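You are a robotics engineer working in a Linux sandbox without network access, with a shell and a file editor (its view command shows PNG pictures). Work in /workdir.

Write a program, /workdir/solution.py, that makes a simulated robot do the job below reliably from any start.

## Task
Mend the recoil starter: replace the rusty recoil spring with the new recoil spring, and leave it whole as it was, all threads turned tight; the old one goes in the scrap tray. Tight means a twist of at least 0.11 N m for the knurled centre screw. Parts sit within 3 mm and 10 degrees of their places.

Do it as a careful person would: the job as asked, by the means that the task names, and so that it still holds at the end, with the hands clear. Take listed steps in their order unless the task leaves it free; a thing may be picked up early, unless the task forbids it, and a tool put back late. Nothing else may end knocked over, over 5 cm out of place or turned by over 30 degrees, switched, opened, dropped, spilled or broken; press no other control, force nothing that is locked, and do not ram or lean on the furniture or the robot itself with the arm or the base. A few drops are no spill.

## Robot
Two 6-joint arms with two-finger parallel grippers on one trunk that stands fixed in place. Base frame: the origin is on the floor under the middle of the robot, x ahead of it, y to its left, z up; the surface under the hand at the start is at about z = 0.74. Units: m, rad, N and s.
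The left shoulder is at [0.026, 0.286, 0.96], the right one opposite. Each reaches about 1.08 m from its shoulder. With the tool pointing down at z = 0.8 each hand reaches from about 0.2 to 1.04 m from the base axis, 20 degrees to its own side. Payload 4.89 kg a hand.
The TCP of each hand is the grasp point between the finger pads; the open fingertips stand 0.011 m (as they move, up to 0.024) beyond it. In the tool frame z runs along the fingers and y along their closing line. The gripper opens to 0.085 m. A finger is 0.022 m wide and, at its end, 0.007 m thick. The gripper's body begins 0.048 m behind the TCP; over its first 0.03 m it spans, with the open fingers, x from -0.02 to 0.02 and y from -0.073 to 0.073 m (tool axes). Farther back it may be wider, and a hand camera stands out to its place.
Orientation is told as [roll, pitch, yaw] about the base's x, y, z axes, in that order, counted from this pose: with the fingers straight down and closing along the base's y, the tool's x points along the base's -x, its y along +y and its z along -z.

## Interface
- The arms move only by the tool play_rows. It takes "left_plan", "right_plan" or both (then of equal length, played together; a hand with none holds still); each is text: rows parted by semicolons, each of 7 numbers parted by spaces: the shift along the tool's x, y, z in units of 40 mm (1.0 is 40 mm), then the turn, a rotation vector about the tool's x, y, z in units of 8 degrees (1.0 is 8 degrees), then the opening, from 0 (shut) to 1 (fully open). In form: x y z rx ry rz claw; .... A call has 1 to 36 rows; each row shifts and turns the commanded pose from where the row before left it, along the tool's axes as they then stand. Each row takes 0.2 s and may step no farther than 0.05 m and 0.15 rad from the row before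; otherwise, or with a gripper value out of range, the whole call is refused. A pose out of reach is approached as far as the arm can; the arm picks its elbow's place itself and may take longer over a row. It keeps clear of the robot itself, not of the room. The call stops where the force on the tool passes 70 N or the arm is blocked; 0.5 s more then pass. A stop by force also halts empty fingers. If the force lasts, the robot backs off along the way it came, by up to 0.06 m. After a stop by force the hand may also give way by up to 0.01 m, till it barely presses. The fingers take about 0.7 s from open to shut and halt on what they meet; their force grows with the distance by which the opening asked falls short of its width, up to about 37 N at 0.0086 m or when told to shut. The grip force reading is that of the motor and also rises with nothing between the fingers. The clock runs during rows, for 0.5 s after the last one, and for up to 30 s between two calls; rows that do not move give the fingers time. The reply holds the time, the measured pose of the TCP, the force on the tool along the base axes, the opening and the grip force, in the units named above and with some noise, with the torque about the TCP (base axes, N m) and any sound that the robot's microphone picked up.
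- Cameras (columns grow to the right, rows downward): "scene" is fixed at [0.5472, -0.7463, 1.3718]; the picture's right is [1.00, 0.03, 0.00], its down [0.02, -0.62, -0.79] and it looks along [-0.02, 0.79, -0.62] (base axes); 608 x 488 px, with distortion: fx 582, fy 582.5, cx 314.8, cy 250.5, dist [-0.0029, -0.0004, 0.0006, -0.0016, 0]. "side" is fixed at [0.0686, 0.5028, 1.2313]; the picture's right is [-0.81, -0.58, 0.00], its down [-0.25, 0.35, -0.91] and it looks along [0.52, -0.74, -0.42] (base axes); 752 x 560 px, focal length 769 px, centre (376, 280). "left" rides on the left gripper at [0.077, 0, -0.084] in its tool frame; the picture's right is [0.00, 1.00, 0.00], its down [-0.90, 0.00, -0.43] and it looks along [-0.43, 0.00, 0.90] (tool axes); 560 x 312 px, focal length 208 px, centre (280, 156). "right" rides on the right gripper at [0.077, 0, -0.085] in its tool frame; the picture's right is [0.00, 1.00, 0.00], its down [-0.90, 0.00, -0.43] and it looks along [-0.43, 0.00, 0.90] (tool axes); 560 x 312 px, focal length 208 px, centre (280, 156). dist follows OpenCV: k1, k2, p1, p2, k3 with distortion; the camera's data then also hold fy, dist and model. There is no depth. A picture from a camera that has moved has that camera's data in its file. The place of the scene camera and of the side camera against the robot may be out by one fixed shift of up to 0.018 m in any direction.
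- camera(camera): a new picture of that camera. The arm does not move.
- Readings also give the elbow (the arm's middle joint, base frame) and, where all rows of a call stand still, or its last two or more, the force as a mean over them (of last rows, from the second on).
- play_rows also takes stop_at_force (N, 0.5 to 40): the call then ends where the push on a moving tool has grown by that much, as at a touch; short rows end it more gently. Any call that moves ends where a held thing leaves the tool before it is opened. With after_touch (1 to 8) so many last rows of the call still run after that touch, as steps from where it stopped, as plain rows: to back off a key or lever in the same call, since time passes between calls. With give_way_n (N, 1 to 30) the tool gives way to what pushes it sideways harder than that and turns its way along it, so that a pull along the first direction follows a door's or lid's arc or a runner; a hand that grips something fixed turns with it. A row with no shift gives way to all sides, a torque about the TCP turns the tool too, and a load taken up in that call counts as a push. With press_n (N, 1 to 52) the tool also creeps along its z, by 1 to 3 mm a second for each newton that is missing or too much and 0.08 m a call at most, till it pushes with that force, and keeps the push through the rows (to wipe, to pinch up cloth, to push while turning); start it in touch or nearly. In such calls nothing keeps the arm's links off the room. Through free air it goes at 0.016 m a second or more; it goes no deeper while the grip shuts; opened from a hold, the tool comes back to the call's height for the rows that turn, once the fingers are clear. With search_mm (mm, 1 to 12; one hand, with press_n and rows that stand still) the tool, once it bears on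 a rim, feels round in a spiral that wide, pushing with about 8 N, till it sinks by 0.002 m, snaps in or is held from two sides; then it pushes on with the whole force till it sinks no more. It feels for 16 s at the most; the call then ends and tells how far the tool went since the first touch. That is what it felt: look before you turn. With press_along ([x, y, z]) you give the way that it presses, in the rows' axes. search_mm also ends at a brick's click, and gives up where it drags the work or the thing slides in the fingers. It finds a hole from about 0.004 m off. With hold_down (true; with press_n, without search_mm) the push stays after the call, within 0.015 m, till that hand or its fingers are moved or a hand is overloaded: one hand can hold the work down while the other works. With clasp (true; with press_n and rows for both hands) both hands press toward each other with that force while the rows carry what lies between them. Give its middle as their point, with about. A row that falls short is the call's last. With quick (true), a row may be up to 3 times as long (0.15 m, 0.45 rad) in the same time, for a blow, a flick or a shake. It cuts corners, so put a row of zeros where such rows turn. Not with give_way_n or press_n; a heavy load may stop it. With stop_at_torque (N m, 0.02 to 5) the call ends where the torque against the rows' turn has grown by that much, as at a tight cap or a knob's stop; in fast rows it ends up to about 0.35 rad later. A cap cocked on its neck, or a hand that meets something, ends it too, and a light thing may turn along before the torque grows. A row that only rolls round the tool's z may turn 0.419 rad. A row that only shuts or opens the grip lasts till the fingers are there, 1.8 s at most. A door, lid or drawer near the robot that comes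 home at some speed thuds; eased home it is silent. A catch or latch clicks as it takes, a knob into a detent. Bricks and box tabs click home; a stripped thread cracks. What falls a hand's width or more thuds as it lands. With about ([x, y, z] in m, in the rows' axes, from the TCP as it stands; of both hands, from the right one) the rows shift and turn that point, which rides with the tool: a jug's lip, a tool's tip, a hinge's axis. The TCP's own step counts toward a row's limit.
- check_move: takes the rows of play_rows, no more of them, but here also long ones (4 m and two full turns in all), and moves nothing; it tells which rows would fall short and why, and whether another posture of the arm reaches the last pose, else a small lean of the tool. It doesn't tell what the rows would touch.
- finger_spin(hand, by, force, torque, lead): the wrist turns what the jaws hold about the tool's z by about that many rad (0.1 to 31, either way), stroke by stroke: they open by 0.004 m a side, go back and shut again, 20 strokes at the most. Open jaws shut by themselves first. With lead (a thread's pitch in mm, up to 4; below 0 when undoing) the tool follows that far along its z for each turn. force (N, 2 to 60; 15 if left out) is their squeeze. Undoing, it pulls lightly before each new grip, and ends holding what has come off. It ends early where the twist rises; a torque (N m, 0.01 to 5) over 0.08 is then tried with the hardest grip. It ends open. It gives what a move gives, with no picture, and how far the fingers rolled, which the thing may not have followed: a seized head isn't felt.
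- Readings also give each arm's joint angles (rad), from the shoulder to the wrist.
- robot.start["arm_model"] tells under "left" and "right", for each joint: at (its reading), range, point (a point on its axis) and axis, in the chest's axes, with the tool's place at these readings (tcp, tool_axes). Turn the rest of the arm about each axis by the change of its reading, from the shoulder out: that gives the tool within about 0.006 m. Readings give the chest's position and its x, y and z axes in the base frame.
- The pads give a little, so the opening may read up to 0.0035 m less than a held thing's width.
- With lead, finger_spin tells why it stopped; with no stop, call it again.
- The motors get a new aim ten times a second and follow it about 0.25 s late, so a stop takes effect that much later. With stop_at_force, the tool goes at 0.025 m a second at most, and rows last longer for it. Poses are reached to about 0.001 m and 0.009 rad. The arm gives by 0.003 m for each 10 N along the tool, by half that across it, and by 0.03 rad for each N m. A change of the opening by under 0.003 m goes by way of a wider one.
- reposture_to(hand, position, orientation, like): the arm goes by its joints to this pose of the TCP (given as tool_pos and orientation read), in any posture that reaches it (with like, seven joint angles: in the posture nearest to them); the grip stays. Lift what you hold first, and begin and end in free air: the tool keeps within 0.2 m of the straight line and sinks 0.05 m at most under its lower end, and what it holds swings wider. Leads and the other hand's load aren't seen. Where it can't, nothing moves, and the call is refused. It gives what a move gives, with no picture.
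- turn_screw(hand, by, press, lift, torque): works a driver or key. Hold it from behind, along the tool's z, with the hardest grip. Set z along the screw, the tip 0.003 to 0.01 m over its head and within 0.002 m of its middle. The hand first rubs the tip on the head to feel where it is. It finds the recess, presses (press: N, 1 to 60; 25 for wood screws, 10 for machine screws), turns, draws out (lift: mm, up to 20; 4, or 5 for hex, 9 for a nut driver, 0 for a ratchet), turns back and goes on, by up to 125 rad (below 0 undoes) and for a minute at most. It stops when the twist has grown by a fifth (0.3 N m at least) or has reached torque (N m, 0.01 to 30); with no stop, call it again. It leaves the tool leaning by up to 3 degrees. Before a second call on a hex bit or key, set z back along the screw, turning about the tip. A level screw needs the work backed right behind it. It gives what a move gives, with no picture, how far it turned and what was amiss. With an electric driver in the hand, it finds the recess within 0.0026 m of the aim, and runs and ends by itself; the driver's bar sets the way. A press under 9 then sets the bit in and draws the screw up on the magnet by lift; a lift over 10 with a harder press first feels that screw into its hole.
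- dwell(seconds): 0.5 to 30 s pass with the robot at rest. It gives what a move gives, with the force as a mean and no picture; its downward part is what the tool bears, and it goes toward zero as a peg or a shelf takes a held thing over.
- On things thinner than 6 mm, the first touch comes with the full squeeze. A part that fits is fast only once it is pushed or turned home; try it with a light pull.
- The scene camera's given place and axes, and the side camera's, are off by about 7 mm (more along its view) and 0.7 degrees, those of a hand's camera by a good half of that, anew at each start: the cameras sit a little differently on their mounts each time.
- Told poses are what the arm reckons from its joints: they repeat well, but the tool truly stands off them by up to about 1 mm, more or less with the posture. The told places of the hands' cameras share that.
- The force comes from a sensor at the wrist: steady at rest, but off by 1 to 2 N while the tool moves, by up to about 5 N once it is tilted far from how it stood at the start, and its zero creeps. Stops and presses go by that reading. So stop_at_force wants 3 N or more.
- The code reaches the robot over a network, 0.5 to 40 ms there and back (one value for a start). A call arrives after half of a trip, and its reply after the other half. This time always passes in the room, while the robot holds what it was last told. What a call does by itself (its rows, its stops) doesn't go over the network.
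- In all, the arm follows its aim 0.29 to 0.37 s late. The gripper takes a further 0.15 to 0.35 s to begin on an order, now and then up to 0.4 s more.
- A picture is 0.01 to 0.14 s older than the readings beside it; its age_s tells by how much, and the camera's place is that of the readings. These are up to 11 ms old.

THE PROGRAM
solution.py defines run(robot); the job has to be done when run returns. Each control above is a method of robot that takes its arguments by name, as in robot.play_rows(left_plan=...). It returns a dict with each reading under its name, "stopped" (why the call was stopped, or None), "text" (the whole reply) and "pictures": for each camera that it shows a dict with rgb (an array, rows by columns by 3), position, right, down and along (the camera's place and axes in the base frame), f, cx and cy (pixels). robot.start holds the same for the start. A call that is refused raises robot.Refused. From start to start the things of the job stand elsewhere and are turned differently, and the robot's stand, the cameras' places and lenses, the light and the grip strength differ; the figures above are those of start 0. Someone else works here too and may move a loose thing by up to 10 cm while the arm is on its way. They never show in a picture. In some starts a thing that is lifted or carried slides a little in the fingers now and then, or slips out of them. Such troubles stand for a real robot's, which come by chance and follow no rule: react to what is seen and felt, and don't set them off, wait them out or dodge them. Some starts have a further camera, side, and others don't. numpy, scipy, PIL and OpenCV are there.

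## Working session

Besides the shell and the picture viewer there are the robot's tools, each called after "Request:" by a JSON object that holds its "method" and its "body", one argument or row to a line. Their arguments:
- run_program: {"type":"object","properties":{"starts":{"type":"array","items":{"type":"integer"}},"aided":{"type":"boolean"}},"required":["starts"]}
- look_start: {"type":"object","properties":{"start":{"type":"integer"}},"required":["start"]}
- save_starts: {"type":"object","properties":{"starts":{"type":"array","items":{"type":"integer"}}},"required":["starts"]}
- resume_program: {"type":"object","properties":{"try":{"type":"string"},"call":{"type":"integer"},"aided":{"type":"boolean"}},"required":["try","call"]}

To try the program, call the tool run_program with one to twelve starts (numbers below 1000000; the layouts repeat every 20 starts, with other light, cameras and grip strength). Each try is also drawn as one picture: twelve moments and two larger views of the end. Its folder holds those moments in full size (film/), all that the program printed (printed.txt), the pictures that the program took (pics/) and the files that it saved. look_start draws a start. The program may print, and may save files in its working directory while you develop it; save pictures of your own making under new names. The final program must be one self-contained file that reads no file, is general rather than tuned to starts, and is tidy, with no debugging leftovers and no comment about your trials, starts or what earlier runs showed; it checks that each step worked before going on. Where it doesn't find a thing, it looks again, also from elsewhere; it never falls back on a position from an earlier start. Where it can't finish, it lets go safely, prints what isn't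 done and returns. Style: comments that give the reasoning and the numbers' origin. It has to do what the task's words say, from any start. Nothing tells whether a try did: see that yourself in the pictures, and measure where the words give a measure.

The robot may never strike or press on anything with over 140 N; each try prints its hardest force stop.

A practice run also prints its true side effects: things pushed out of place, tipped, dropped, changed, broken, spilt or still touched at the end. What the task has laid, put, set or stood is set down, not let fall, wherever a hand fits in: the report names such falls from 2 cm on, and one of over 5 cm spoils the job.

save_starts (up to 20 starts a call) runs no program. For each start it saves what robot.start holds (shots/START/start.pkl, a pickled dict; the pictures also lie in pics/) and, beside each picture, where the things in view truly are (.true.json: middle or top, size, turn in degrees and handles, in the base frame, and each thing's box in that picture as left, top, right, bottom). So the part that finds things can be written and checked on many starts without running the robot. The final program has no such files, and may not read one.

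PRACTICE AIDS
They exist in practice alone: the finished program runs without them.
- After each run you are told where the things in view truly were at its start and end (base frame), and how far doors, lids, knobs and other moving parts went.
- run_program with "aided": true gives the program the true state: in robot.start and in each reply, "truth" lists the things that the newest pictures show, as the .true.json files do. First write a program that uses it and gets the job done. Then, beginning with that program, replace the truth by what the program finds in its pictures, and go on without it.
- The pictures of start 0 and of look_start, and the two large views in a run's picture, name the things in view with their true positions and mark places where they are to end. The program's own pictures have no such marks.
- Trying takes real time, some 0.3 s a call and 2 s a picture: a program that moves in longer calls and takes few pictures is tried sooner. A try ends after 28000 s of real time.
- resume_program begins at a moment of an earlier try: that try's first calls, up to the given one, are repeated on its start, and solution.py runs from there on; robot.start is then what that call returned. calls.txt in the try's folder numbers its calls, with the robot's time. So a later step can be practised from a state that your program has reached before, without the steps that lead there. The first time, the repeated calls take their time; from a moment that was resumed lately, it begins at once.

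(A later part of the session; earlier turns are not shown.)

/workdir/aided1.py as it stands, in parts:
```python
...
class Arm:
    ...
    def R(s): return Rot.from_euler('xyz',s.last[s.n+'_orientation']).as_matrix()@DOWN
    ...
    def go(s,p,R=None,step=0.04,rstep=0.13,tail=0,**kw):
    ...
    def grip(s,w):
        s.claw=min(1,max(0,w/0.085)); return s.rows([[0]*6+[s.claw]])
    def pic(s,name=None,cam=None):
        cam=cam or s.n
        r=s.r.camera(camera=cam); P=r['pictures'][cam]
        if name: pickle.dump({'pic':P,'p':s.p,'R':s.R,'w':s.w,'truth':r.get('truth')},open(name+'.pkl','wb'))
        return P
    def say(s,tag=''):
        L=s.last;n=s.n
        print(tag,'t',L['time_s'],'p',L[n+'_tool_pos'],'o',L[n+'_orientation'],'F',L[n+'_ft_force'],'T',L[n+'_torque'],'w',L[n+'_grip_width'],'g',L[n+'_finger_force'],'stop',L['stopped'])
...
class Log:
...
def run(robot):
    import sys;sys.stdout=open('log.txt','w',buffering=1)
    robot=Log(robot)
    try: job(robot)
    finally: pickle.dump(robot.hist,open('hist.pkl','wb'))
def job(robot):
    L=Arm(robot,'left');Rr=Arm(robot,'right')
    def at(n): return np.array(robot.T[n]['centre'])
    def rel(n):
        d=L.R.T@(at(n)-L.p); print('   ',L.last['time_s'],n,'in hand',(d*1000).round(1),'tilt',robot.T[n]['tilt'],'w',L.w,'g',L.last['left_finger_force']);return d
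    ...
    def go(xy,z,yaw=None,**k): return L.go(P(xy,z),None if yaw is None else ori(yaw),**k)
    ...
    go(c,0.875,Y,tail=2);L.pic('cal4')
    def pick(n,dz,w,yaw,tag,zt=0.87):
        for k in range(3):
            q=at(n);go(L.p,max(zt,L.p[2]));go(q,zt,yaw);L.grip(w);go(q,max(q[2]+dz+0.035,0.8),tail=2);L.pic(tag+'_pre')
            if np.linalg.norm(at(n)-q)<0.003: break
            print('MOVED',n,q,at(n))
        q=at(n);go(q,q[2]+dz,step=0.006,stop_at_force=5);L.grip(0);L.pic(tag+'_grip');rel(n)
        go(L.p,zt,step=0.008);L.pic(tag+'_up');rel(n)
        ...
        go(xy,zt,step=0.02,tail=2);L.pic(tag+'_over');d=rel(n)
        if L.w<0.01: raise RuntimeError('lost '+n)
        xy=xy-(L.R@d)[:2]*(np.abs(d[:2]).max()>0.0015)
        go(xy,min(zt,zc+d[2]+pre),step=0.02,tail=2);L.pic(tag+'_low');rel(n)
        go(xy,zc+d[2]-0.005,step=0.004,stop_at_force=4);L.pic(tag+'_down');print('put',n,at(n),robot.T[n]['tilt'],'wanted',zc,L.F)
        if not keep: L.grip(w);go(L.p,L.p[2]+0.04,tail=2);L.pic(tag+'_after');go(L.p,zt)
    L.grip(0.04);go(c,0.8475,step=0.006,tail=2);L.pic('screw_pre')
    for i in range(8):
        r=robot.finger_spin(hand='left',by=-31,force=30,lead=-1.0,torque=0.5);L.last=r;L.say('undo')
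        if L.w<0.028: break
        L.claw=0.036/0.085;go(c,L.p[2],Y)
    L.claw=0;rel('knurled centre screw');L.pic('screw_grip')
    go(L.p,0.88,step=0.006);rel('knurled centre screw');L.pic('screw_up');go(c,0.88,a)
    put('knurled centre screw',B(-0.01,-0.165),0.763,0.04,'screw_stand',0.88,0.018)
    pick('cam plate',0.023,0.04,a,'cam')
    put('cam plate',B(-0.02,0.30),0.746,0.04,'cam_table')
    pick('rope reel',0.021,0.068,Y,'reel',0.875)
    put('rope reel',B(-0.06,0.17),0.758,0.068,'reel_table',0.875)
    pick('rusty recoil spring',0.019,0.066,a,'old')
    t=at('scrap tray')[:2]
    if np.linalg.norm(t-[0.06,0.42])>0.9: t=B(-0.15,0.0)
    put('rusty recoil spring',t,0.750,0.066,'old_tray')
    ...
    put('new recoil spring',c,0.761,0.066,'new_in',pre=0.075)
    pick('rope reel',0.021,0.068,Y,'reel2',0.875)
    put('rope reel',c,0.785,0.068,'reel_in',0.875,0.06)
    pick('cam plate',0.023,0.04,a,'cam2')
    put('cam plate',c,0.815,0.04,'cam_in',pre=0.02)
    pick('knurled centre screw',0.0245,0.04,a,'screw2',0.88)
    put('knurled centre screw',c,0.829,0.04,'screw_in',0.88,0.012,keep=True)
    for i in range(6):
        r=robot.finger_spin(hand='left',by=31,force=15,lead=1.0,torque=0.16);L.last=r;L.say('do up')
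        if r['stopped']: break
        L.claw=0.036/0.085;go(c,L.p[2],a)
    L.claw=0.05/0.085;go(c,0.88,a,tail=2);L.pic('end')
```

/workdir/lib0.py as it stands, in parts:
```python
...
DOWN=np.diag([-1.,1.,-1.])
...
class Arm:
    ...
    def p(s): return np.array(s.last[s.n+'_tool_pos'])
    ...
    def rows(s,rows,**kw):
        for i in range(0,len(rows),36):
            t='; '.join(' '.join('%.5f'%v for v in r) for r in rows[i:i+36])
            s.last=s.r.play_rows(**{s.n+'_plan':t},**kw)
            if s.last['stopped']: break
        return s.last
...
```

```bash
cd /workdir; cat lib0.py > solution.py; cat >> solution.py <<'E'
def run(robot):
    import sys;sys.stdout=open('log.txt','w',buffering=1)
    L=Arm(robot,'left')
    cmd=L.p.copy()
    def mv(d,n=1,tail=0,tag='',**k):
        nonlocal cmd
        d=np.array(d)/1000;cmd=cmd+d
        L.rows([[*(DOWN.T@d/0.04/n),0,0,0,1]]*n+[[0]*6+[1]]*tail,**k)
        print(tag,(d*1000).tolist(),'err',((L.p-cmd)*1000).round(1).tolist(),L.last['left_orientation'])
    mv([50,-100,-150],6);mv([0,0,0],2);mv([0,0,0],6)
    mv([0,0,-20],4);mv([0,0,0],3)
    mv([0,0,20],4);mv([0,0,0],3)
    mv([0,0,-20],4)
    for i in range(4): mv([0.3,0,0])
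    for i in range(5): mv([-0.3,0,0])
    for i in range(4): mv([0,0.3,0])
    for i in range(5): mv([0,-0.3,0])
    for d in [(0,0),(0.5,0),(-0.5,0),(0,0.5),(0,-0.5),(0,0),(0,0)]: mv([*d,-2])
    mv([0,0,-20],8,stop_at_force=5);mv([0,0,-4],2,stop_at_force=5)
E
```

```text
(no output)
```

Request:
{"method": "run_program", "body": {
  "starts": [5],
  "aided": true
}}

```text
start 5: the program ran to its end; ended at 36 s after 35 calls; force stops 0; side effects: none; picture: runs/016_start5/film.png
truly, at the start (base frame, m): new recoil spring middle [0.314, -0.028, 0.747], turned -146.0 degrees; rope reel middle [0.51, 0.02, 0.785], turned -90.0 degrees; yellow starter pawl middle [0.51, 0.002, 0.8], turned -90.0 degrees; yellow starter pawl middle [0.51, 0.038, 0.8], turned 90.0 degrees; friction coil middle [0.51, 0.02, 0.801], turned -90.0 degrees; cam plate middle [0.51, 0.02, 0.815], turned -90.0 degrees; knurled centre screw middle [0.51, 0.02, 0.823], turned -90.0 degrees; scrap tray top [0.47, -0.285, 0.744], turned 90.0 degrees; scrap tray middle [0.47, -0.285, 0.754], turned -90.0 degrees; starter leaflet middle [0.797, -0.002, 0.873], turned -78.0 degrees
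truly, at the end (base frame, m): new recoil spring middle [0.314, -0.028, 0.747], turned -146.0 degrees; rope reel middle [0.51, 0.02, 0.785], turned -90.0 degrees; yellow starter pawl middle [0.51, 0.002, 0.8], turned -90.0 degrees; yellow starter pawl middle [0.51, 0.038, 0.8], turned 90.0 degrees; friction coil middle [0.51, 0.02, 0.801], turned -90.0 degrees; cam plate middle [0.51, 0.02, 0.815], turned -90.0 degrees; knurled centre screw middle [0.51, 0.02, 0.823], turned -90.0 degrees; scrap tray top [0.47, -0.285, 0.744], turned 90.0 degrees; starter leaflet middle [0.797, -0.002, 0.873], turned -78.0 degrees; scrap tray middle [0.47, -0.285, 0.754], turned -90.0 degrees
```

```bash
cd /workdir; cat runs/016*/log.txt | tr -s ' ' | sed 's/\.0,/,/g;s/\.0\]/]/g'
```

```text
 [50, -100, -150] err [-0.4, -0.3, -0.1] [0.002, 0, 0]
 [0, 0, 0] err [-0.4, 0.1, 0.2] [-0.002, 0, 0]
 [0, 0, 0] err [-0.4, 0.1, 0.2] [0, 0, 0]
 [0, 0, -20] err [-0.5, -0.1, 0.2] [0, 0, 0]
 [0, 0, 0] err [-0.4, -0.1, 0.3] [0, 0, 0]
 [0, 0, 20] err [-0.1, 0.1, 0.3] [-0.002, -0.002, 0]
 [0, 0, 0] err [-0.1, 0.1, 0.1] [0, 0, 0]
 [0, 0, -20] err [-0.1, 0, -0.3] [0, 0, 0]
 [0.3, 0, 0] err [-0.4, 0, -0.3] [0, 0, 0]
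 [0.3, 0, 0] err [-0.7, 0, -0.3] [0, 0, 0]
 [0.3, 0, 0] err [-0.1, -0.5, -0.1] [0, 0, 0]
 [0.3, 0, 0] err [-0.5, -0.4, -0.1] [0, 0, 0]
 [-0.3, 0, 0] err [-0.2, -0.5, -0.1] [0, 0, 0]
 [-0.3, 0, 0] err [0.1, -0.5, -0.1] [0, 0, 0]
 [-0.3, 0, 0] err [-0.4, -0.2, -0.1] [0, 0, 0]
 [-0.3, 0, 0] err [-0.1, -0.2, 0] [0, 0, 0]
 [-0.3, 0, 0] err [0.2, -0.2, 0] [0, 0, 0]
 [0, 0.3, 0] err [0.2, -0.5, 0] [0, 0, 0]
 [0, 0.3, 0] err [0.2, -0.8, 0] [0, 0, 0]
 [0, 0.3, 0] err [-0.3, 0.5, -0.2] [-0.002, 0, 0]
 [0, 0.3, 0] err [-0.4, 0.2, -0.1] [0, 0, 0]
 [0, -0.3, 0] err [-0.4, 0.5, -0.1] [0, 0, 0]
 [0, -0.3, 0] err [-0.8, -0.2, -0.2] [0, 0, 0]
 [0, -0.3, 0] err [0.1, -0.4, -0.4] [0, 0, 0]
 [0, -0.3, 0] err [-0.1, 0, -0.3] [0, 0, 0]
 [0, -0.3, 0] err [-0.1, 0.3, -0.4] [0, 0, 0]
 [0, 0, -2] err [-0.4, -0.6, 0] [0, 0, 0]
 [0.5, 0, -2] err [0.2, -1, 0.4] [0, 0, 0]
 [-0.5, 0, -2] err [-0.5, -0.2, 0.1] [-0.002, -0.002, 0]
 [0, 0.5, -2] err [-0.2, -0.1, 0.2] [-0.002, 0, 0]
 [0, -0.5, -2] err [-0.1, 0.2, 0] [0, 0, 0]
 [0, 0, -2] err [-0.3, 0.2, -0.2] [0, 0, 0]
 [0, 0, -2] err [0, 0.2, -0.1] [0, 0, 0]
 [0, 0, -20] err [-0.1, 0.1, 0.3] [0, 0, 0]
 [0, 0, -4] err [-0.2, 0.2, 0.5] [0, 0, 0]
```

```bash
cd /workdir; python3 - <<'E'
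s=open('aided1.py').read()
a=s.index("    def pick(n");b=s.index("    put('knurled centre screw',B(-0.01")
s=s[:a]+'''    go(B(-0.01,-0.165),0.875,a);go(B(-0.01,-0.165),0.85,a,tail=2);L.pic('cal5');go(c,0.875,Y)
    def pick(n,dz,w,yaw,tag,zt=0.87):
      for j in range(3):
        for k in range(3):
            q=at(n);go(L.p,max(zt,L.p[2]));go(q,zt,yaw);L.grip(w);go(q,max(q[2]+dz+0.035,0.8),tail=2);L.pic(tag+'_pre')
            if np.linalg.norm(at(n)-q)<0.003: break
            print('MOVED',n,q,at(n))
        q=at(n);go(q,q[2]+dz,step=0.006,stop_at_force=5);L.grip(0);L.pic(tag+'_grip');rel(n)
        go(L.p,zt,step=0.008);rel(n)
        if L.w>0.01: return
        print('LOST at lift',robot.T[n]);L.pic(tag+'_lost');L.grip(w)
    def put(n,xy,zc,w,tag,zt=0.87,pre=0.01,keep=False):
        go(xy,zt,step=0.02,tail=2);d=rel(n)
        if L.w<0.01: L.pic(tag+'_lost');print(robot.T[n]);raise SystemExit('lost '+n)
        xy=xy-(L.R@d)[:2]
        go(xy,min(zt,zc+d[2]+pre),step=0.02,tail=2);L.pic(tag+'_low');rel(n)
        go(xy,zc+d[2]-0.005,step=0.004,stop_at_force=5)
        if at(n)[2]>zc+0.002:
            print('early',n,at(n),robot.T[n]['tilt'])
            r=L.rows([[0]*7]*4,press_n=8,search_mm=3);print('  search',[l for l in r['text'].split('\\n') if not l.startswith(('left','right','chest'))])
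        print('put',n,at(n),robot.T[n]['tilt'],'wanted',zc,L.F)
        if not keep: L.grip(w);go(L.p,L.p[2]+0.04,tail=2);L.pic(tag+'_after');go(L.p,zt)
    L.grip(0.04);go(c,0.8475,step=0.006,tail=2)
    turned=0
    for i in range(8):
        r=robot.finger_spin(hand='left',by=-min(31,max(3,41-turned)),force=30,lead=-1.0,torque=0.5);L.last=r;turned-=r['fingers rolled']
        if L.w<0.028: break
        L.claw=0.036/0.085;go(c,0.8475+min(0.0065,turned/6283),Y)
        if turned>38:
            L.grip(0);z=L.p[2];go(c,z+0.005,step=0.002,stop_at_force=5);print('pull',turned,L.p[2]-z,L.w)
            if not L.last['stopped']: break
            L.grip(0.036)
    L.claw=0;rel('knurled centre screw');L.pic('screw_grip')
    go(L.p,0.88,step=0.006);rel('knurled centre screw');go(c,0.88,a)
'''+s[b:]
s=s.replace("    try: job(robot)\n","    try: job(robot)\n    except SystemExit as e: print(e)\n")
s=s.replace("L.say('do up')","").replace("L.last=r;\n","L.last=r\n")
open('aided2.py','w').write(s);open('solution.py','w').write(s)
E
cat > summ.py <<'E'
import sys,re,glob,numpy as np
for d in sorted(glob.glob('runs/'+sys.argv[1]+'*')):
    print('==',d);ref=None
    for l in open(d+'/log.txt'):
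        m=re.match(r'\s+([\d.]+) (.*) in hand \[(.*)\] tilt (\d+) w ([\d.]+)',l)
        if m:
            v=np.array(m[3].split(),float)
            if not ref or ref[0]!=m[2]: ref=(m[2],v)
            elif abs(v-ref[1]).max()>1.6 or int(m[4])>2: print('  CHANGE',ref[1],l.strip())
        elif l.startswith('put'):
            ref=None;m=re.match(r'put (.*) \[(.*)\] (\d+) wanted ([\d.]+)',l)
            if abs(float(m[2].split()[2])-float(m[4]))>0.0015 or int(m[3])>2: print(l.strip())
        elif 'torque asked' not in l and 'come off' not in l: print(l.strip()[:260])
E
```

```text
(no output)
```

Request:
{"method": "run_program", "body": {
  "starts": [5,6,7,8,9,10,11,13],
  "aided": true
}}

```text
start 5: the program ran to its end; ended at 566 s after 164 calls; force stops 0; side effects: none; picture: runs/017_start5/film.png
truly, at the start (base frame, m): new recoil spring middle [0.314, -0.028, 0.747], turned -146.0 degrees; rope reel middle [0.51, 0.02, 0.785], turned -90.0 degrees; yellow starter pawl middle [0.51, 0.002, 0.8], turned -90.0 degrees; yellow starter pawl middle [0.51, 0.038, 0.8], turned 90.0 degrees; friction coil middle [0.51, 0.02, 0.801], turned -90.0 degrees; cam plate middle [0.51, 0.02, 0.815], turned -90.0 degrees; knurled centre screw middle [0.51, 0.02, 0.823], turned -90.0 degrees; scrap tray top [0.47, -0.285, 0.744], turned 90.0 degrees; scrap tray middle [0.47, -0.285, 0.754], turned -90.0 degrees; starter leaflet middle [0.797, -0.002, 0.873], turned -78.0 degrees
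truly, at the end (base frame, m): new recoil spring middle [0.51, 0.02, 0.761], turned -142.0 degrees; rope reel middle [0.51, 0.019, 0.785], turned -90.0 degrees; yellow starter pawl middle [0.51, 0.001, 0.8], turned -90.0 degrees; yellow starter pawl middle [0.51, 0.038, 0.8], turned 90.0 degrees; friction coil middle [0.51, 0.019, 0.801], turned -90.0 degrees; cam plate middle [0.51, 0.021, 0.815], turned -90.0 degrees; knurled centre screw middle [0.51, 0.02, 0.823], turned -68.0 degrees; rusty recoil spring middle [0.47, -0.285, 0.75], turned -90.0 degrees; scrap tray top [0.47, -0.285, 0.744], turned 90.0 degrees; starter leaflet middle [0.797, -0.002, 0.873], turned -78.0 degrees; scrap tray middle [0.47, -0.285, 0.754], turned -90.0 degrees; bronze pivot bush middle [0.54, -0.62, 0.757], turned -90.0 degrees; bronze pivot bush middle [0.54, -0.67, 0.757], turned -90.0 degrees; rubber damper middle [0.598, -0.62, 0.756], turned -90.0 degrees; rubber damper middle [0.598, -0.67, 0.756], turned -90.0 degrees

start 6: the program ran to its end; ended at 588 s after 207 calls; force stops 3, the hardest at 104 N; side effects: none; picture: runs/017_start6/film.png
truly, at the start (base frame, m): new recoil spring middle [0.386, 0.041, 0.747], turned -140.0 degrees; rope reel middle [0.56, 0.17, 0.785], turned -90.0 degrees; yellow starter pawl middle [0.56, 0.152, 0.8], turned -90.0 degrees; yellow starter pawl middle [0.56, 0.189, 0.8], turned 90.0 degrees; cam plate middle [0.56, 0.17, 0.815], turned -90.0 degrees; knurled centre screw middle [0.56, 0.17, 0.823], turned -90.0 degrees; scrap tray top [0.52, -0.135, 0.744], turned 90.0 degrees; scrap tray middle [0.52, -0.135, 0.754], turned -90.0 degrees; starter leaflet middle [0.867, 0.076, 0.873], turned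 -107.0 degrees
truly, at the end (base frame, m): new recoil spring middle [0.56, 0.17, 0.774], turned -138.0 degrees; rope reel middle [0.56, 0.17, 0.798], turned -90.0 degrees; yellow starter pawl middle [0.56, 0.151, 0.813], turned -91.0 degrees; yellow starter pawl middle [0.559, 0.188, 0.813], turned 90.0 degrees; friction coil middle [0.56, 0.17, 0.814], turned -65.0 degrees; cam plate middle [0.562, 0.17, 0.828], turned -93.0 degrees; knurled centre screw middle [0.564, -0.051, 0.752], turned -177.0 degrees; scrap tray top [0.52, -0.135, 0.744], turned 90.0 degrees; starter leaflet middle [0.867, 0.076, 0.873], turned -107.0 degrees; scrap tray middle [0.52, -0.135, 0.754], turned -90.0 degrees; bronze pivot bush middle [0.59, -0.52, 0.757], turned -90.0 degrees; bronze pivot bush middle [0.59, -0.47, 0.757], turned -90.0 degrees; rubber damper middle [0.648, -0.52, 0.756], turned -90.0 degrees; rubber damper middle [0.648, -0.47, 0.756], turned -90.0 degrees

start 7: the program ran to its end; ended at 549 s after 158 calls; force stops 0; side effects: none; picture: runs/017_start7/film.png
truly, at the start (base frame, m): new recoil spring middle [0.473, 0.163, 0.747], turned -139.0 degrees; rope reel middle [0.66, 0.17, 0.785], turned -90.0 degrees; yellow starter pawl middle [0.66, 0.152, 0.8], turned -90.0 degrees; yellow starter pawl middle [0.66, 0.188, 0.8], turned 90.0 degrees; friction coil middle [0.66, 0.17, 0.801], turned -90.0 degrees; cam plate middle [0.66, 0.17, 0.815], turned -90.0 degrees; knurled centre screw middle [0.66, 0.17, 0.823], turned -90.0 degrees; scrap tray top [0.62, -0.135, 0.744], turned 90.0 degrees; scrap tray middle [0.62, -0.135, 0.754], turned -90.0 degrees
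truly, at the end (base frame, m): new recoil spring middle [0.66, 0.17, 0.761], turned -138.0 degrees; rope reel middle [0.66, 0.17, 0.785], turned -90.0 degrees; yellow starter pawl middle [0.661, 0.152, 0.8], turned -90.0 degrees; yellow starter pawl middle [0.66, 0.189, 0.8], turned 90.0 degrees; friction coil middle [0.66, 0.17, 0.801], turned -91.0 degrees; cam plate middle [0.66, 0.171, 0.815], turned -90.0 degrees; knurled centre screw middle [0.66, 0.17, 0.823], turned 143.0 degrees; rusty recoil spring middle [0.62, -0.135, 0.75], turned -90.0 degrees; scrap tray top [0.62, -0.135, 0.744], turned 90.0 degrees; starter leaflet middle [0.931, 0.099, 0.873], turned -87.0 degrees; scrap tray middle [0.62, -0.135, 0.754], turned -90.0 degrees

start 8: the program ran to its end; ended at 556 s after 158 calls; force stops 0; side effects: none; picture: runs/017_start8/film.png
truly, at the start (base frame, m): new recoil spring middle [0.344, 0.135, 0.747], turned 15.0 degrees; rope reel middle [0.51, 0.22, 0.785], turned -90.0 degrees; yellow starter pawl middle [0.51, 0.202, 0.8], turned -90.0 degrees; yellow starter pawl middle [0.51, 0.238, 0.8], turned 90.0 degrees; cam plate middle [0.51, 0.22, 0.815], turned -90.0 degrees; knurled centre screw middle [0.51, 0.22, 0.823], turned -90.0 degrees; scrap tray top [0.47, -0.085, 0.744], turned 90.0 degrees; scrap tray middle [0.47, -0.085, 0.754], turned -90.0 degrees; starter leaflet middle [0.764, 0.108, 0.873], turned -82.0 degrees
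truly, at the end (base frame, m): new recoil spring middle [0.511, 0.22, 0.761], turned 15.0 degrees; rope reel middle [0.511, 0.22, 0.785], turned -90.0 degrees; yellow starter pawl middle [0.511, 0.201, 0.8], turned -90.0 degrees; cam plate middle [0.511, 0.22, 0.815], turned -90.0 degrees; knurled centre screw middle [0.51, 0.22, 0.823], turned -41.0 degrees; rusty recoil spring middle [0.47, -0.085, 0.75], turned -90.0 degrees; scrap tray top [0.47, -0.085, 0.744], turned 90.0 degrees; starter leaflet middle [0.764, 0.108, 0.873], turned -82.0 degrees; scrap tray middle [0.47, -0.085, 0.754], turned -90.0 degrees; needle bearing middle [0.656, -0.57, 0.773], turned -90.0 degrees

start 9: the program ran to its end; ended at 607 s after 167 calls; force stops 0; side effects: none; picture: runs/017_start9/film.png
truly, at the start (base frame, m): new recoil spring middle [0.464, -0.01, 0.747], turned -30.0 degrees; rope reel middle [0.56, 0.17, 0.785], turned -90.0 degrees; yellow starter pawl middle [0.56, 0.152, 0.8], turned -90.0 degrees; yellow starter pawl middle [0.56, 0.188, 0.8], turned 90.0 degrees; cam plate middle [0.56, 0.17, 0.815], turned -90.0 degrees; knurled centre screw middle [0.56, 0.17, 0.823], turned -90.0 degrees; scrap tray top [0.52, -0.135, 0.744], turned 90.0 degrees; scrap tray middle [0.52, -0.135, 0.754], turned -90.0 degrees; starter leaflet middle [0.791, 0.112, 0.873], turned -104.0 degrees
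truly, at the end (base frame, m): new recoil spring middle [0.56, 0.17, 0.761], turned -30.0 degrees; rope reel middle [0.561, 0.17, 0.785], turned -90.0 degrees; yellow starter pawl middle [0.561, 0.151, 0.8], turned -90.0 degrees; yellow starter pawl middle [0.561, 0.189, 0.8], turned 90.0 degrees; cam plate middle [0.561, 0.17, 0.815], turned -90.0 degrees; knurled centre screw middle [0.56, 0.17, 0.823], turned -176.0 degrees; rusty recoil spring middle [0.521, -0.136, 0.75], turned -90.0 degrees; scrap tray top [0.52, -0.135, 0.744], turned 90.0 degrees; starter leaflet middle [0.791, 0.112, 0.873], turned -104.0 degrees; scrap tray middle [0.52, -0.135, 0.754], turned -90.0 degrees; bronze pivot bush middle [0.59, -0.52, 0.757], turned -90.0 degrees; bronze pivot bush middle [0.59, -0.47, 0.757], turned -90.0 degrees; rubber damper middle [0.648, -0.52, 0.756], turned -90.0 degrees; rubber damper middle [0.648, -0.47, 0.756], turned -90.0 degrees

start 10: the program ran to its end; ended at 571 s after 159 calls; force stops 0; side effects: none; picture: runs/017_start10/film.png
truly, at the start (base frame, m): new recoil spring middle [0.504, 0.193, 0.747], turned 23.0 degrees; rope reel middle [0.66, 0.17, 0.785], turned -90.0 degrees; yellow starter pawl middle [0.66, 0.152, 0.8], turned -90.0 degrees; yellow starter pawl middle [0.66, 0.189, 0.8], turned 90.0 degrees; cam plate middle [0.66, 0.17, 0.815], turned -90.0 degrees; knurled centre screw middle [0.66, 0.17, 0.823], turned -90.0 degrees; scrap tray top [0.62, -0.135, 0.744], turned 90.0 degrees; scrap tray middle [0.62, -0.135, 0.754], turned -90.0 degrees; bronze pivot bush middle [0.69, -0.47, 0.757], turned -90.0 degrees; rubber damper middle [0.748, -0.47, 0.756], turned -90.0 degrees; bronze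 pivot bush middle [0.69, -0.52, 0.757], turned -90.0 degrees; blue retaining cap middle [0.806, -0.47, 0.754], turned -90.0 degrees
truly, at the end (base frame, m): new recoil spring middle [0.66, 0.17, 0.761], turned 23.0 degrees; rope reel middle [0.66, 0.17, 0.785], turned -90.0 degrees; yellow starter pawl middle [0.661, 0.151, 0.8], turned -90.0 degrees; yellow starter pawl middle [0.66, 0.188, 0.8], turned 89.0 degrees; cam plate middle [0.66, 0.17, 0.815], turned -90.0 degrees; knurled centre screw middle [0.66, 0.17, 0.823], turned 140.0 degrees; rusty recoil spring middle [0.62, -0.136, 0.75], turned -90.0 degrees; scrap tray top [0.62, -0.135, 0.744], turned 90.0 degrees; starter leaflet middle [0.974, 0.141, 0.873], turned -94.0 degrees; scrap tray middle [0.62, -0.135, 0.754], turned -90.0 degrees

start 11: the program ran to its end; ended at 547 s after 159 calls; force stops 0; side effects: none; picture: runs/017_start11/film.png
truly, at the start (base frame, m): new recoil spring middle [0.341, 0.043, 0.747], turned -96.0 degrees; rope reel middle [0.51, 0.12, 0.785], turned -90.0 degrees; yellow starter pawl middle [0.51, 0.102, 0.8], turned -90.0 degrees; yellow starter pawl middle [0.51, 0.139, 0.8], turned 90.0 degrees; friction coil middle [0.51, 0.12, 0.801], turned -90.0 degrees; cam plate middle [0.51, 0.12, 0.815], turned -90.0 degrees; knurled centre screw middle [0.51, 0.12, 0.823], turned -90.0 degrees; scrap tray top [0.47, -0.185, 0.744], turned 90.0 degrees; scrap tray middle [0.47, -0.185, 0.754], turned -90.0 degrees; starter leaflet middle [0.778, 0.114, 0.873], turned -82.0 degrees
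truly, at the end (base frame, m): new recoil spring middle [0.51, 0.12, 0.761], turned -96.0 degrees; rope reel middle [0.51, 0.12, 0.785], turned -90.0 degrees; yellow starter pawl middle [0.51, 0.101, 0.8], turned -90.0 degrees; yellow starter pawl middle [0.51, 0.138, 0.8], turned 90.0 degrees; friction coil middle [0.51, 0.12, 0.801], turned -90.0 degrees; cam plate middle [0.509, 0.12, 0.815], turned -90.0 degrees; knurled centre screw middle [0.51, 0.12, 0.823], turned 141.0 degrees; rusty recoil spring middle [0.47, -0.185, 0.75], turned -90.0 degrees; scrap tray top [0.47, -0.185, 0.744], turned 90.0 degrees; starter leaflet middle [0.778, 0.114, 0.873], turned -82.0 degrees; scrap tray middle [0.47, -0.185, 0.754], turned -90.0 degrees; bronze pivot bush middle [0.54, -0.57, 0.757], turned -90.0 degrees; bronze pivot bush middle [0.54, -0.52, 0.757], turned -90.0 degrees; rubber damper middle [0.598, -0.57, 0.756], turned -90.0 degrees; rubber damper middle [0.598, -0.52, 0.756], turned -90.0 degrees; needle bearing middle [0.656, -0.67, 0.773], turned -90.0 degrees

start 13: the program ran to its end; ended at 606 s after 164 calls; force stops 0; side effects: none; picture: runs/017_start13/film.png
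truly, at the start (base frame, m): new recoil spring middle [0.802, -0.026, 0.747], turned -95.0 degrees; rope reel middle [0.771, 0.163, 0.785], turned -45.0 degrees; yellow starter pawl middle [0.784, 0.15, 0.8], turned -45.0 degrees; yellow starter pawl middle [0.758, 0.176, 0.8], turned 135.0 degrees; friction coil middle [0.771, 0.163, 0.801], turned -45.0 degrees; cam plate middle [0.771, 0.163, 0.815], turned -45.0 degrees; knurled centre screw middle [0.771, 0.163, 0.823], turned -45.0 degrees; scrap tray top [0.958, -0.081, 0.744], turned 135.0 degrees
truly, at the end (base frame, m): new recoil spring middle [0.771, 0.163, 0.761], turned -95.0 degrees; rope reel middle [0.771, 0.163, 0.785], turned -45.0 degrees; yellow starter pawl middle [0.784, 0.15, 0.8], turned -45.0 degrees; yellow starter pawl middle [0.758, 0.176, 0.8], turned 135.0 degrees; friction coil middle [0.771, 0.163, 0.801], turned -45.0 degrees; cam plate middle [0.77, 0.162, 0.815], turned -45.0 degrees; knurled centre screw middle [0.771, 0.163, 0.823], turned -119.0 degrees; rusty recoil spring middle [0.665, 0.058, 0.747], turned -45.0 degrees; scrap tray top [0.958, -0.081, 0.744], turned 135.0 degrees; starter leaflet middle [0.957, 0.32, 0.873], turned -63.0 degrees; scrap tray middle [0.958, -0.081, 0.754], turned -45.0 degrees
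```

```bash
cd /workdir; python3 summ.py 017
```

```text
== runs/017_start10
early knurled centre screw [0.65  0.005 0.773] 1
!! 238.4 play_rows ['the left tool went since the first touch: [-0.0017, 0.0008, 0.0001]', 'stopped in row 4 (left hand): it sank and bears again, or is held from two sides; the commanded pose is now the measured one']
search ['time_s: 238.4', 'the left tool went since the first touch: [-0.0017, 0.0008, 0.0001]', 'stopped in row 4 (left hand): it sank and bears again, or is held from two sides; the commanded pose is now the measured one']
== runs/017_start11
early cam plate [0.511 0.12  0.826] 0
!! 373.6 play_rows ['the left tool went since the first touch: [-0.0013, -0.0002, 0.0001]', 'stopped in row 4 (left hand): it sank and bears again, or is held from two sides; the commanded pose is now the measured one']
search ['time_s: 373.6', 'the left tool went since the first touch: [-0.0013, -0.0002, 0.0001]', 'stopped in row 4 (left hand): it sank and bears again, or is held from two sides; the commanded pose is now the measured one']
== runs/017_start13
pull 40.997 9.999999999998899e-05 0.0237
put rusty recoil spring [0.665 0.058 0.747] 0 wanted 0.75 [-0.4  1.1  2. ]
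early cam plate [0.771 0.163 0.826] 0
!! 420.7 play_rows ['the left tool went since the first touch: [-0.0015, -0.0006, 0.0001]', 'stopped in row 4 (left hand): it sank and bears again, or is held from two sides; the commanded pose is now the measured one']
search ['time_s: 420.7', 'the left tool went since the first touch: [-0.0015, -0.0006, 0.0001]', 'stopped in row 4 (left hand): it sank and bears again, or is held from two sides; the commanded pose is now the measured one']
== runs/017_start5
pull 40.666 0.0041999999999999815 0.0237
MOVED new recoil spring [ 0.314 -0.028  0.747] [ 0.366 -0.05   0.747]
== runs/017_start6
pull 40.998000000000005 0.0 0.024
pull 44.00000000000001 9.999999999998899e-05 0.024
pull 47.00200000000001 0.0047000000000000375 0.0236
early knurled centre screw [0.551 0.005 0.773] 0
!! 315.8 play_rows ['the left tool went since the first touch: [-0.002, -0.0003, 0.0001]', 'stopped in row 4 (left hand): it sank and bears again, or is held from two sides; the commanded pose is now the measured one']
search ['time_s: 315.8', 'the left tool went since the first touch: [-0.002, -0.0003, 0.0001]', 'stopped in row 4 (left hand): it sank and bears again, or is held from two sides; the commanded pose is now the measured one']
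!! 379.1 play_rows ['stops so far: 1, the hardest at 81 N', 'stopped in row 12 (left hand): the force on the tool passed its limit at 81 N (the readings are from after the stop); the commanded pose is now the measured one']
  CHANGE [ 0.6  0.4 19.1] 379.1 rusty recoil spring in hand [-0.4  0.4 69. ] tilt 0 w 0.014 g 43.7
!! 380.2 play_rows ['stops so far: 2, the hardest at 104 N', 'stopped in row 3 (left hand): the force on the tool passed its limit at 104 N (the readings are from after the stop); the commanded pose is now the measured one']
  CHANGE [ 0.6  0.4 19.1] 380.2 rusty recoil spring in hand [-0.1 -1.7 68.6] tilt 0 w 0.0144 g 43.9
!! 381.3 play_rows ['stops so far: 3, the hardest at 104 N', 'stopped in row 3 (left hand): the force on the tool passed its limit at 102 N (the readings are from after the stop); the commanded pose is now the measured one']
  CHANGE [ 0.6  0.4 19.1] 381.3 rusty recoil spring in hand [-0.1 -3.7 68.4] tilt 0 w 0.0148 g 43.8
!! 382.3 play_rows ['stops so far: 3, the hardest at 104 N']
early rusty recoil spring [0.56  0.17  0.761] 0
!! 399.6 play_rows ['the left tool went since the first touch: [0.0, 0.0008, -0.0008]', 'stops so far: 3, the hardest at 104 N']
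search ['time_s: 399.6', 'the left tool went since the first touch: [0.0, 0.0008, -0.0008]', 'stops so far: 3, the hardest at 104 N']
put rusty recoil spring [0.56  0.17  0.761] 0 wanted 0.75 [-8.6 10.5  9.9]
!! 401.9 play_rows ['stops so far: 3, the hardest at 104 N']
!! 403.3 play_rows ['stops so far: 3, the hardest at 104 N']
!! 404.2 play_rows ['stops so far: 3, the hardest at 104 N']
!! 405.0 play_rows ['stops so far: 3, the hardest at 104 N']
!! 406.9 play_rows ['stops so far: 3, the hardest at 104 N']
!! 408.3 play_rows ['stops so far: 3, the hardest at 104 N']
!! 409.8 play_rows ['stops so far: 3, the hardest at 104 N']
!! 411.9 play_rows ['stops so far: 3, the hardest at 104 N']
!! 414.2 play_rows ['stops so far: 3, the hardest at 104 N']
!! 417.7 play_rows ['stops so far: 3, the hardest at 104 N']
!! 420.9 play_rows ['stops so far: 3, the hardest at 104 N']
!! 422.2 play_rows ['stops so far: 3, the hardest at 104 N']
!! 426.3 play_rows ['stops so far: 3, the hardest at 104 N']
early new recoil spring [0.56  0.17  0.774] 0
!! 443.6 play_rows ['the left tool went since the first touch: [0.001, -0.0004, -0.0011]', 'stops so far: 3, the hardest at 104 N']
search ['time_s: 443.6', 'the left tool went since the first touch: [0.001, -0.0004, -0.0011]', 'stops so far: 3, the hardest at 104 N']
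put new recoil spring [0.56  0.17  0.774] 0 wanted 0.761 [ 0.7 -1.5  5.1]
!! 445.5 play_rows ['stops so far: 3, the hardest at 104 N']
!! 446.9 play_rows ['stops so far: 3, the hardest at 104 N']
!! 448.0 play_rows ['stops so far: 3, the hardest at 104 N']
!! 448.8 play_rows ['stops so far: 3, the hardest at 104 N']
!! 451.9 play_rows ['stops so far: 3, the hardest at 104 N']
!! 453.4 play_rows ['stops so far: 3, the hardest at 104 N']
!! 454.8 play_rows ['stops so far: 3, the hardest at 104 N']
!! 456.9 play_rows ['stops so far: 3, the hardest at 104 N']
!! 459.0 play_rows ['stops so far: 3, the hardest at 104 N']
!! 462.3 play_rows ['stops so far: 3, the hardest at 104 N', 'stopped in row 12 (left hand): the held thing left the tool; the commanded pose is now the measured one']
  CHANGE [ 0.3 -0.3 21.4] 462.3 rope reel in hand [  0.5   2.8 117. ] tilt 0 w 0.0 g 35.2
LOST at lift {'name': 'rope reel', 'centre': [0.503, 0.34, 0.758], 'size': [0.104, 0.104, 0.036], 'yaw': -90.0, 'tilt': 0, 'foot_top_z': [0.74, 0.775]}
!! 464.0 play_rows ['stops so far: 3, the hardest at 104 N']
!! 464.8 play_rows ['stops so far: 3, the hardest at 104 N']
!! 465.7 play_rows ['stops so far: 3, the hardest at 104 N']
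!! 466.5 play_rows ['stops so far: 3, the hardest at 104 N']
!! 468.0 play_rows ['stops so far: 3, the hardest at 104 N']
!! 470.1 play_rows ['stops so far: 3, the hardest at 104 N']
!! 472.2 play_rows ['stops so far: 3, the hardest at 104 N']
!! 475.5 play_rows ['stops so far: 3, the hardest at 104 N']
!! 478.3 play_rows ['stops so far: 3, the hardest at 104 N']
!! 479.6 play_rows ['stops so far: 3, the hardest at 104 N']
!! 483.1 play_rows ['stops so far: 3, the hardest at 104 N']
early rope reel [0.56  0.17  0.798] 0
!! 488.6 play_rows ['the left tool went since the first touch: [-0.0007, -0.0007, 0.0001]', 'stops so far: 3, the hardest at 104 N', 'stopped in row 4 (left hand): it sank and bears again, or is held from two sides; the commanded pose is now the measured one']
search ['time_s: 488.6', 'the left tool went since the first touch: [-0.0007, -0.0007, 0.0001]', 'stops so far: 3, the hardest at 104 N', 'stopped in row 4 (left hand): it sank and bears again, or is held from two sides; the commanded pose is now the measured 
put rope reel [0.56  0.17  0.798] 0 wanted 0.785 [0.4 1.5 1.5]
!! 489.9 play_rows ['stops so far: 3, the hardest at 104 N']
!! 491.3 play_rows ['stops so far: 3, the hardest at 104 N']
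!! 492.2 play_rows ['stops so far: 3, the hardest at 104 N']
!! 493.1 play_rows ['stops so far: 3, the hardest at 104 N']
!! 496.3 play_rows ['stops so far: 3, the hardest at 104 N']
!! 497.8 play_rows ['stops so far: 3, the hardest at 104 N']
!! 499.2 play_rows ['stops so far: 3, the hardest at 104 N']
!! 501.4 play_rows ['stops so far: 3, the hardest at 104 N']
!! 502.8 play_rows ['stops so far: 3, the hardest at 104 N']
!! 506.1 play_rows ['stops so far: 3, the hardest at 104 N']
!! 510.3 play_rows ['stops so far: 3, the hardest at 104 N']
!! 511.6 play_rows ['stops so far: 3, the hardest at 104 N']
!! 512.7 play_rows ['stops so far: 3, the hardest at 104 N']
early cam plate [0.561 0.17  0.838] 0
!! 530.5 play_rows ['the left tool went since the first touch: [0.0026, 0.0, 0.0]', 'stops so far: 3, the hardest at 104 N']
search ['time_s: 530.5', 'the left tool went since the first touch: [0.0026, 0.0, 0.0]', 'stops so far: 3, the hardest at 104 N']
put cam plate [0.562 0.169 0.828] 0 wanted 0.815 [-0.2  3.   7.1]
!! 532.6 play_rows ['stops so far: 3, the hardest at 104 N']
!! 534.1 play_rows ['stops so far: 3, the hardest at 104 N']
!! 534.9 play_rows ['stops so far: 3, the hardest at 104 N']
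!! 535.8 play_rows ['stops so far: 3, the hardest at 104 N']
!! 537.4 play_rows ['stops so far: 3, the hardest at 104 N']
!! 538.3 play_rows ['stops so far: 3, the hardest at 104 N']
!! 539.7 play_rows ['stops so far: 3, the hardest at 104 N']
!! 541.8 play_rows ['stops so far: 3, the hardest at 104 N']
!! 543.2 play_rows ['stops so far: 3, the hardest at 104 N']
!! 545.7 play_rows ['stops so far: 3, the hardest at 104 N', 'stopped in row 10 (left hand): the held thing left the tool; the commanded pose is now the measured one']
  CHANGE [-0.1  0.  24.8] 545.7 knurled centre screw in hand [-14.8 -56.6  95.5] tilt 90 w 0.0 g 35.8
LOST at lift {'name': 'knurled centre screw', 'centre': [0.564, -0.051, 0.752], 'size': [0.024, 0.024, 0.026], 'yaw': -177.0, 'tilt': 90, 'foot_top_z': [0.735, 0.769]}
!! 547.2 play_rows ['stops so far: 3, the hardest at 104 N']
!! 548.1 play_rows ['stops so far: 3, the hardest at 104 N']
!! 549.1 play_rows ['stops so far: 3, the hardest at 104 N']
!! 550.0 play_rows ['stops so far: 3, the hardest at 104 N']
!! 551.4 play_rows ['stops so far: 3, the hardest at 104 N']
!! 553.3 play_rows ['stops so far: 3, the hardest at 104 N']
!! 554.7 play_rows ['stops so far: 3, the hardest at 104 N']
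  CHANGE [-0.1  0.  24.8] 554.7 knurled centre screw in hand [-0.5  0.3 37.9] tilt 90 w 0.0 g 35.2
!! 557.8 play_rows ['stops so far: 3, the hardest at 104 N']
  CHANGE [-0.1  0.  24.8] 557.8 knurled centre screw in hand [ -0.5   0.6 128. ] tilt 90 w 0.0 g 35.7
LOST at lift {'name': 'knurled centre screw', 'centre': [0.564, -0.051, 0.752], 'size': [0.024, 0.024, 0.026], 'yaw': -177.0, 'tilt': 90, 'foot_top_z': [0.735, 0.769]}
!! 559.5 play_rows ['stops so far: 3, the hardest at 104 N']
!! 560.3 play_rows ['stops so far: 3, the hardest at 104 N']
!! 561.2 play_rows ['stops so far: 3, the hardest at 104 N']
!! 562.0 play_rows ['stops so far: 3, the hardest at 104 N']
!! 563.5 play_rows ['stops so far: 3, the hardest at 104 N']
!! 565.3 play_rows ['stops so far: 3, the hardest at 104 N']
!! 566.8 play_rows ['stops so far: 3, the hardest at 104 N']
  CHANGE [-0.1  0.  24.8] 566.8 knurled centre screw in hand [-0.7 -0.2 38. ] tilt 90 w 0.0 g 35.3
!! 569.9 play_rows ['stops so far: 3, the hardest at 104 N']
  CHANGE [-0.1  0.  24.8] 569.9 knurled centre screw in hand [-1.100e+00 -1.000e-01  1.285e+02] tilt 90 w 0.0 g 35.2
LOST at lift {'name': 'knurled centre screw', 'centre': [0.564, -0.051, 0.752], 'size': [0.024, 0.024, 0.026], 'yaw': -177.0, 'tilt': 90, 'foot_top_z': [0.735, 0.769]}
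!! 571.3 play_rows ['stops so far: 3, the hardest at 104 N']
!! 574.8 play_rows ['stops so far: 3, the hardest at 104 N']
  CHANGE [-0.1  0.  24.8] 574.8 knurled centre screw in hand [  -2.3 -220.7  126.6] tilt 90 w 0.04 g 0.1
!! 578.2 play_rows ['stops so far: 3, the hardest at 104 N']
  CHANGE [-0.1  0.  24.8] 578.2 knurled centre screw in hand [  -3.7 -441.2  127.4] tilt 90 w 0.04 g 0.0
!! 582.5 play_rows ['stops so far: 3, the hardest at 104 N']
put knurled centre screw [ 0.564 -0.051  0.752] 90 wanted 0.829 [0.5 0.7 0.1]
!! 585.3 finger_spin ['stops so far: 3, the hardest at 104 N', 'stopped: the jaws are shut, and hold nothing']
!! 587.5 play_rows ['stops so far: 3, the hardest at 104 N']
== runs/017_start7
== runs/017_start8
== runs/017_start9
pull 39.497 0.00019999999999997797 0.0235
pull 42.499 0.0050000000000000044 0.0241
early rope reel [0.559 0.17  0.837] 0
!! 406.3 play_rows ['the left tool went since the first touch: [0.001, 0.0001, 0.0]', 'stopped in row 4 (left hand): it sank and bears again, or is held from two sides; the commanded pose is now the measured one']
search ['time_s: 406.3', 'the left tool went since the first touch: [0.001, 0.0001, 0.0]', 'stopped in row 4 (left hand): it sank and bears again, or is held from two sides; the commanded pose is now the measured one']
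```

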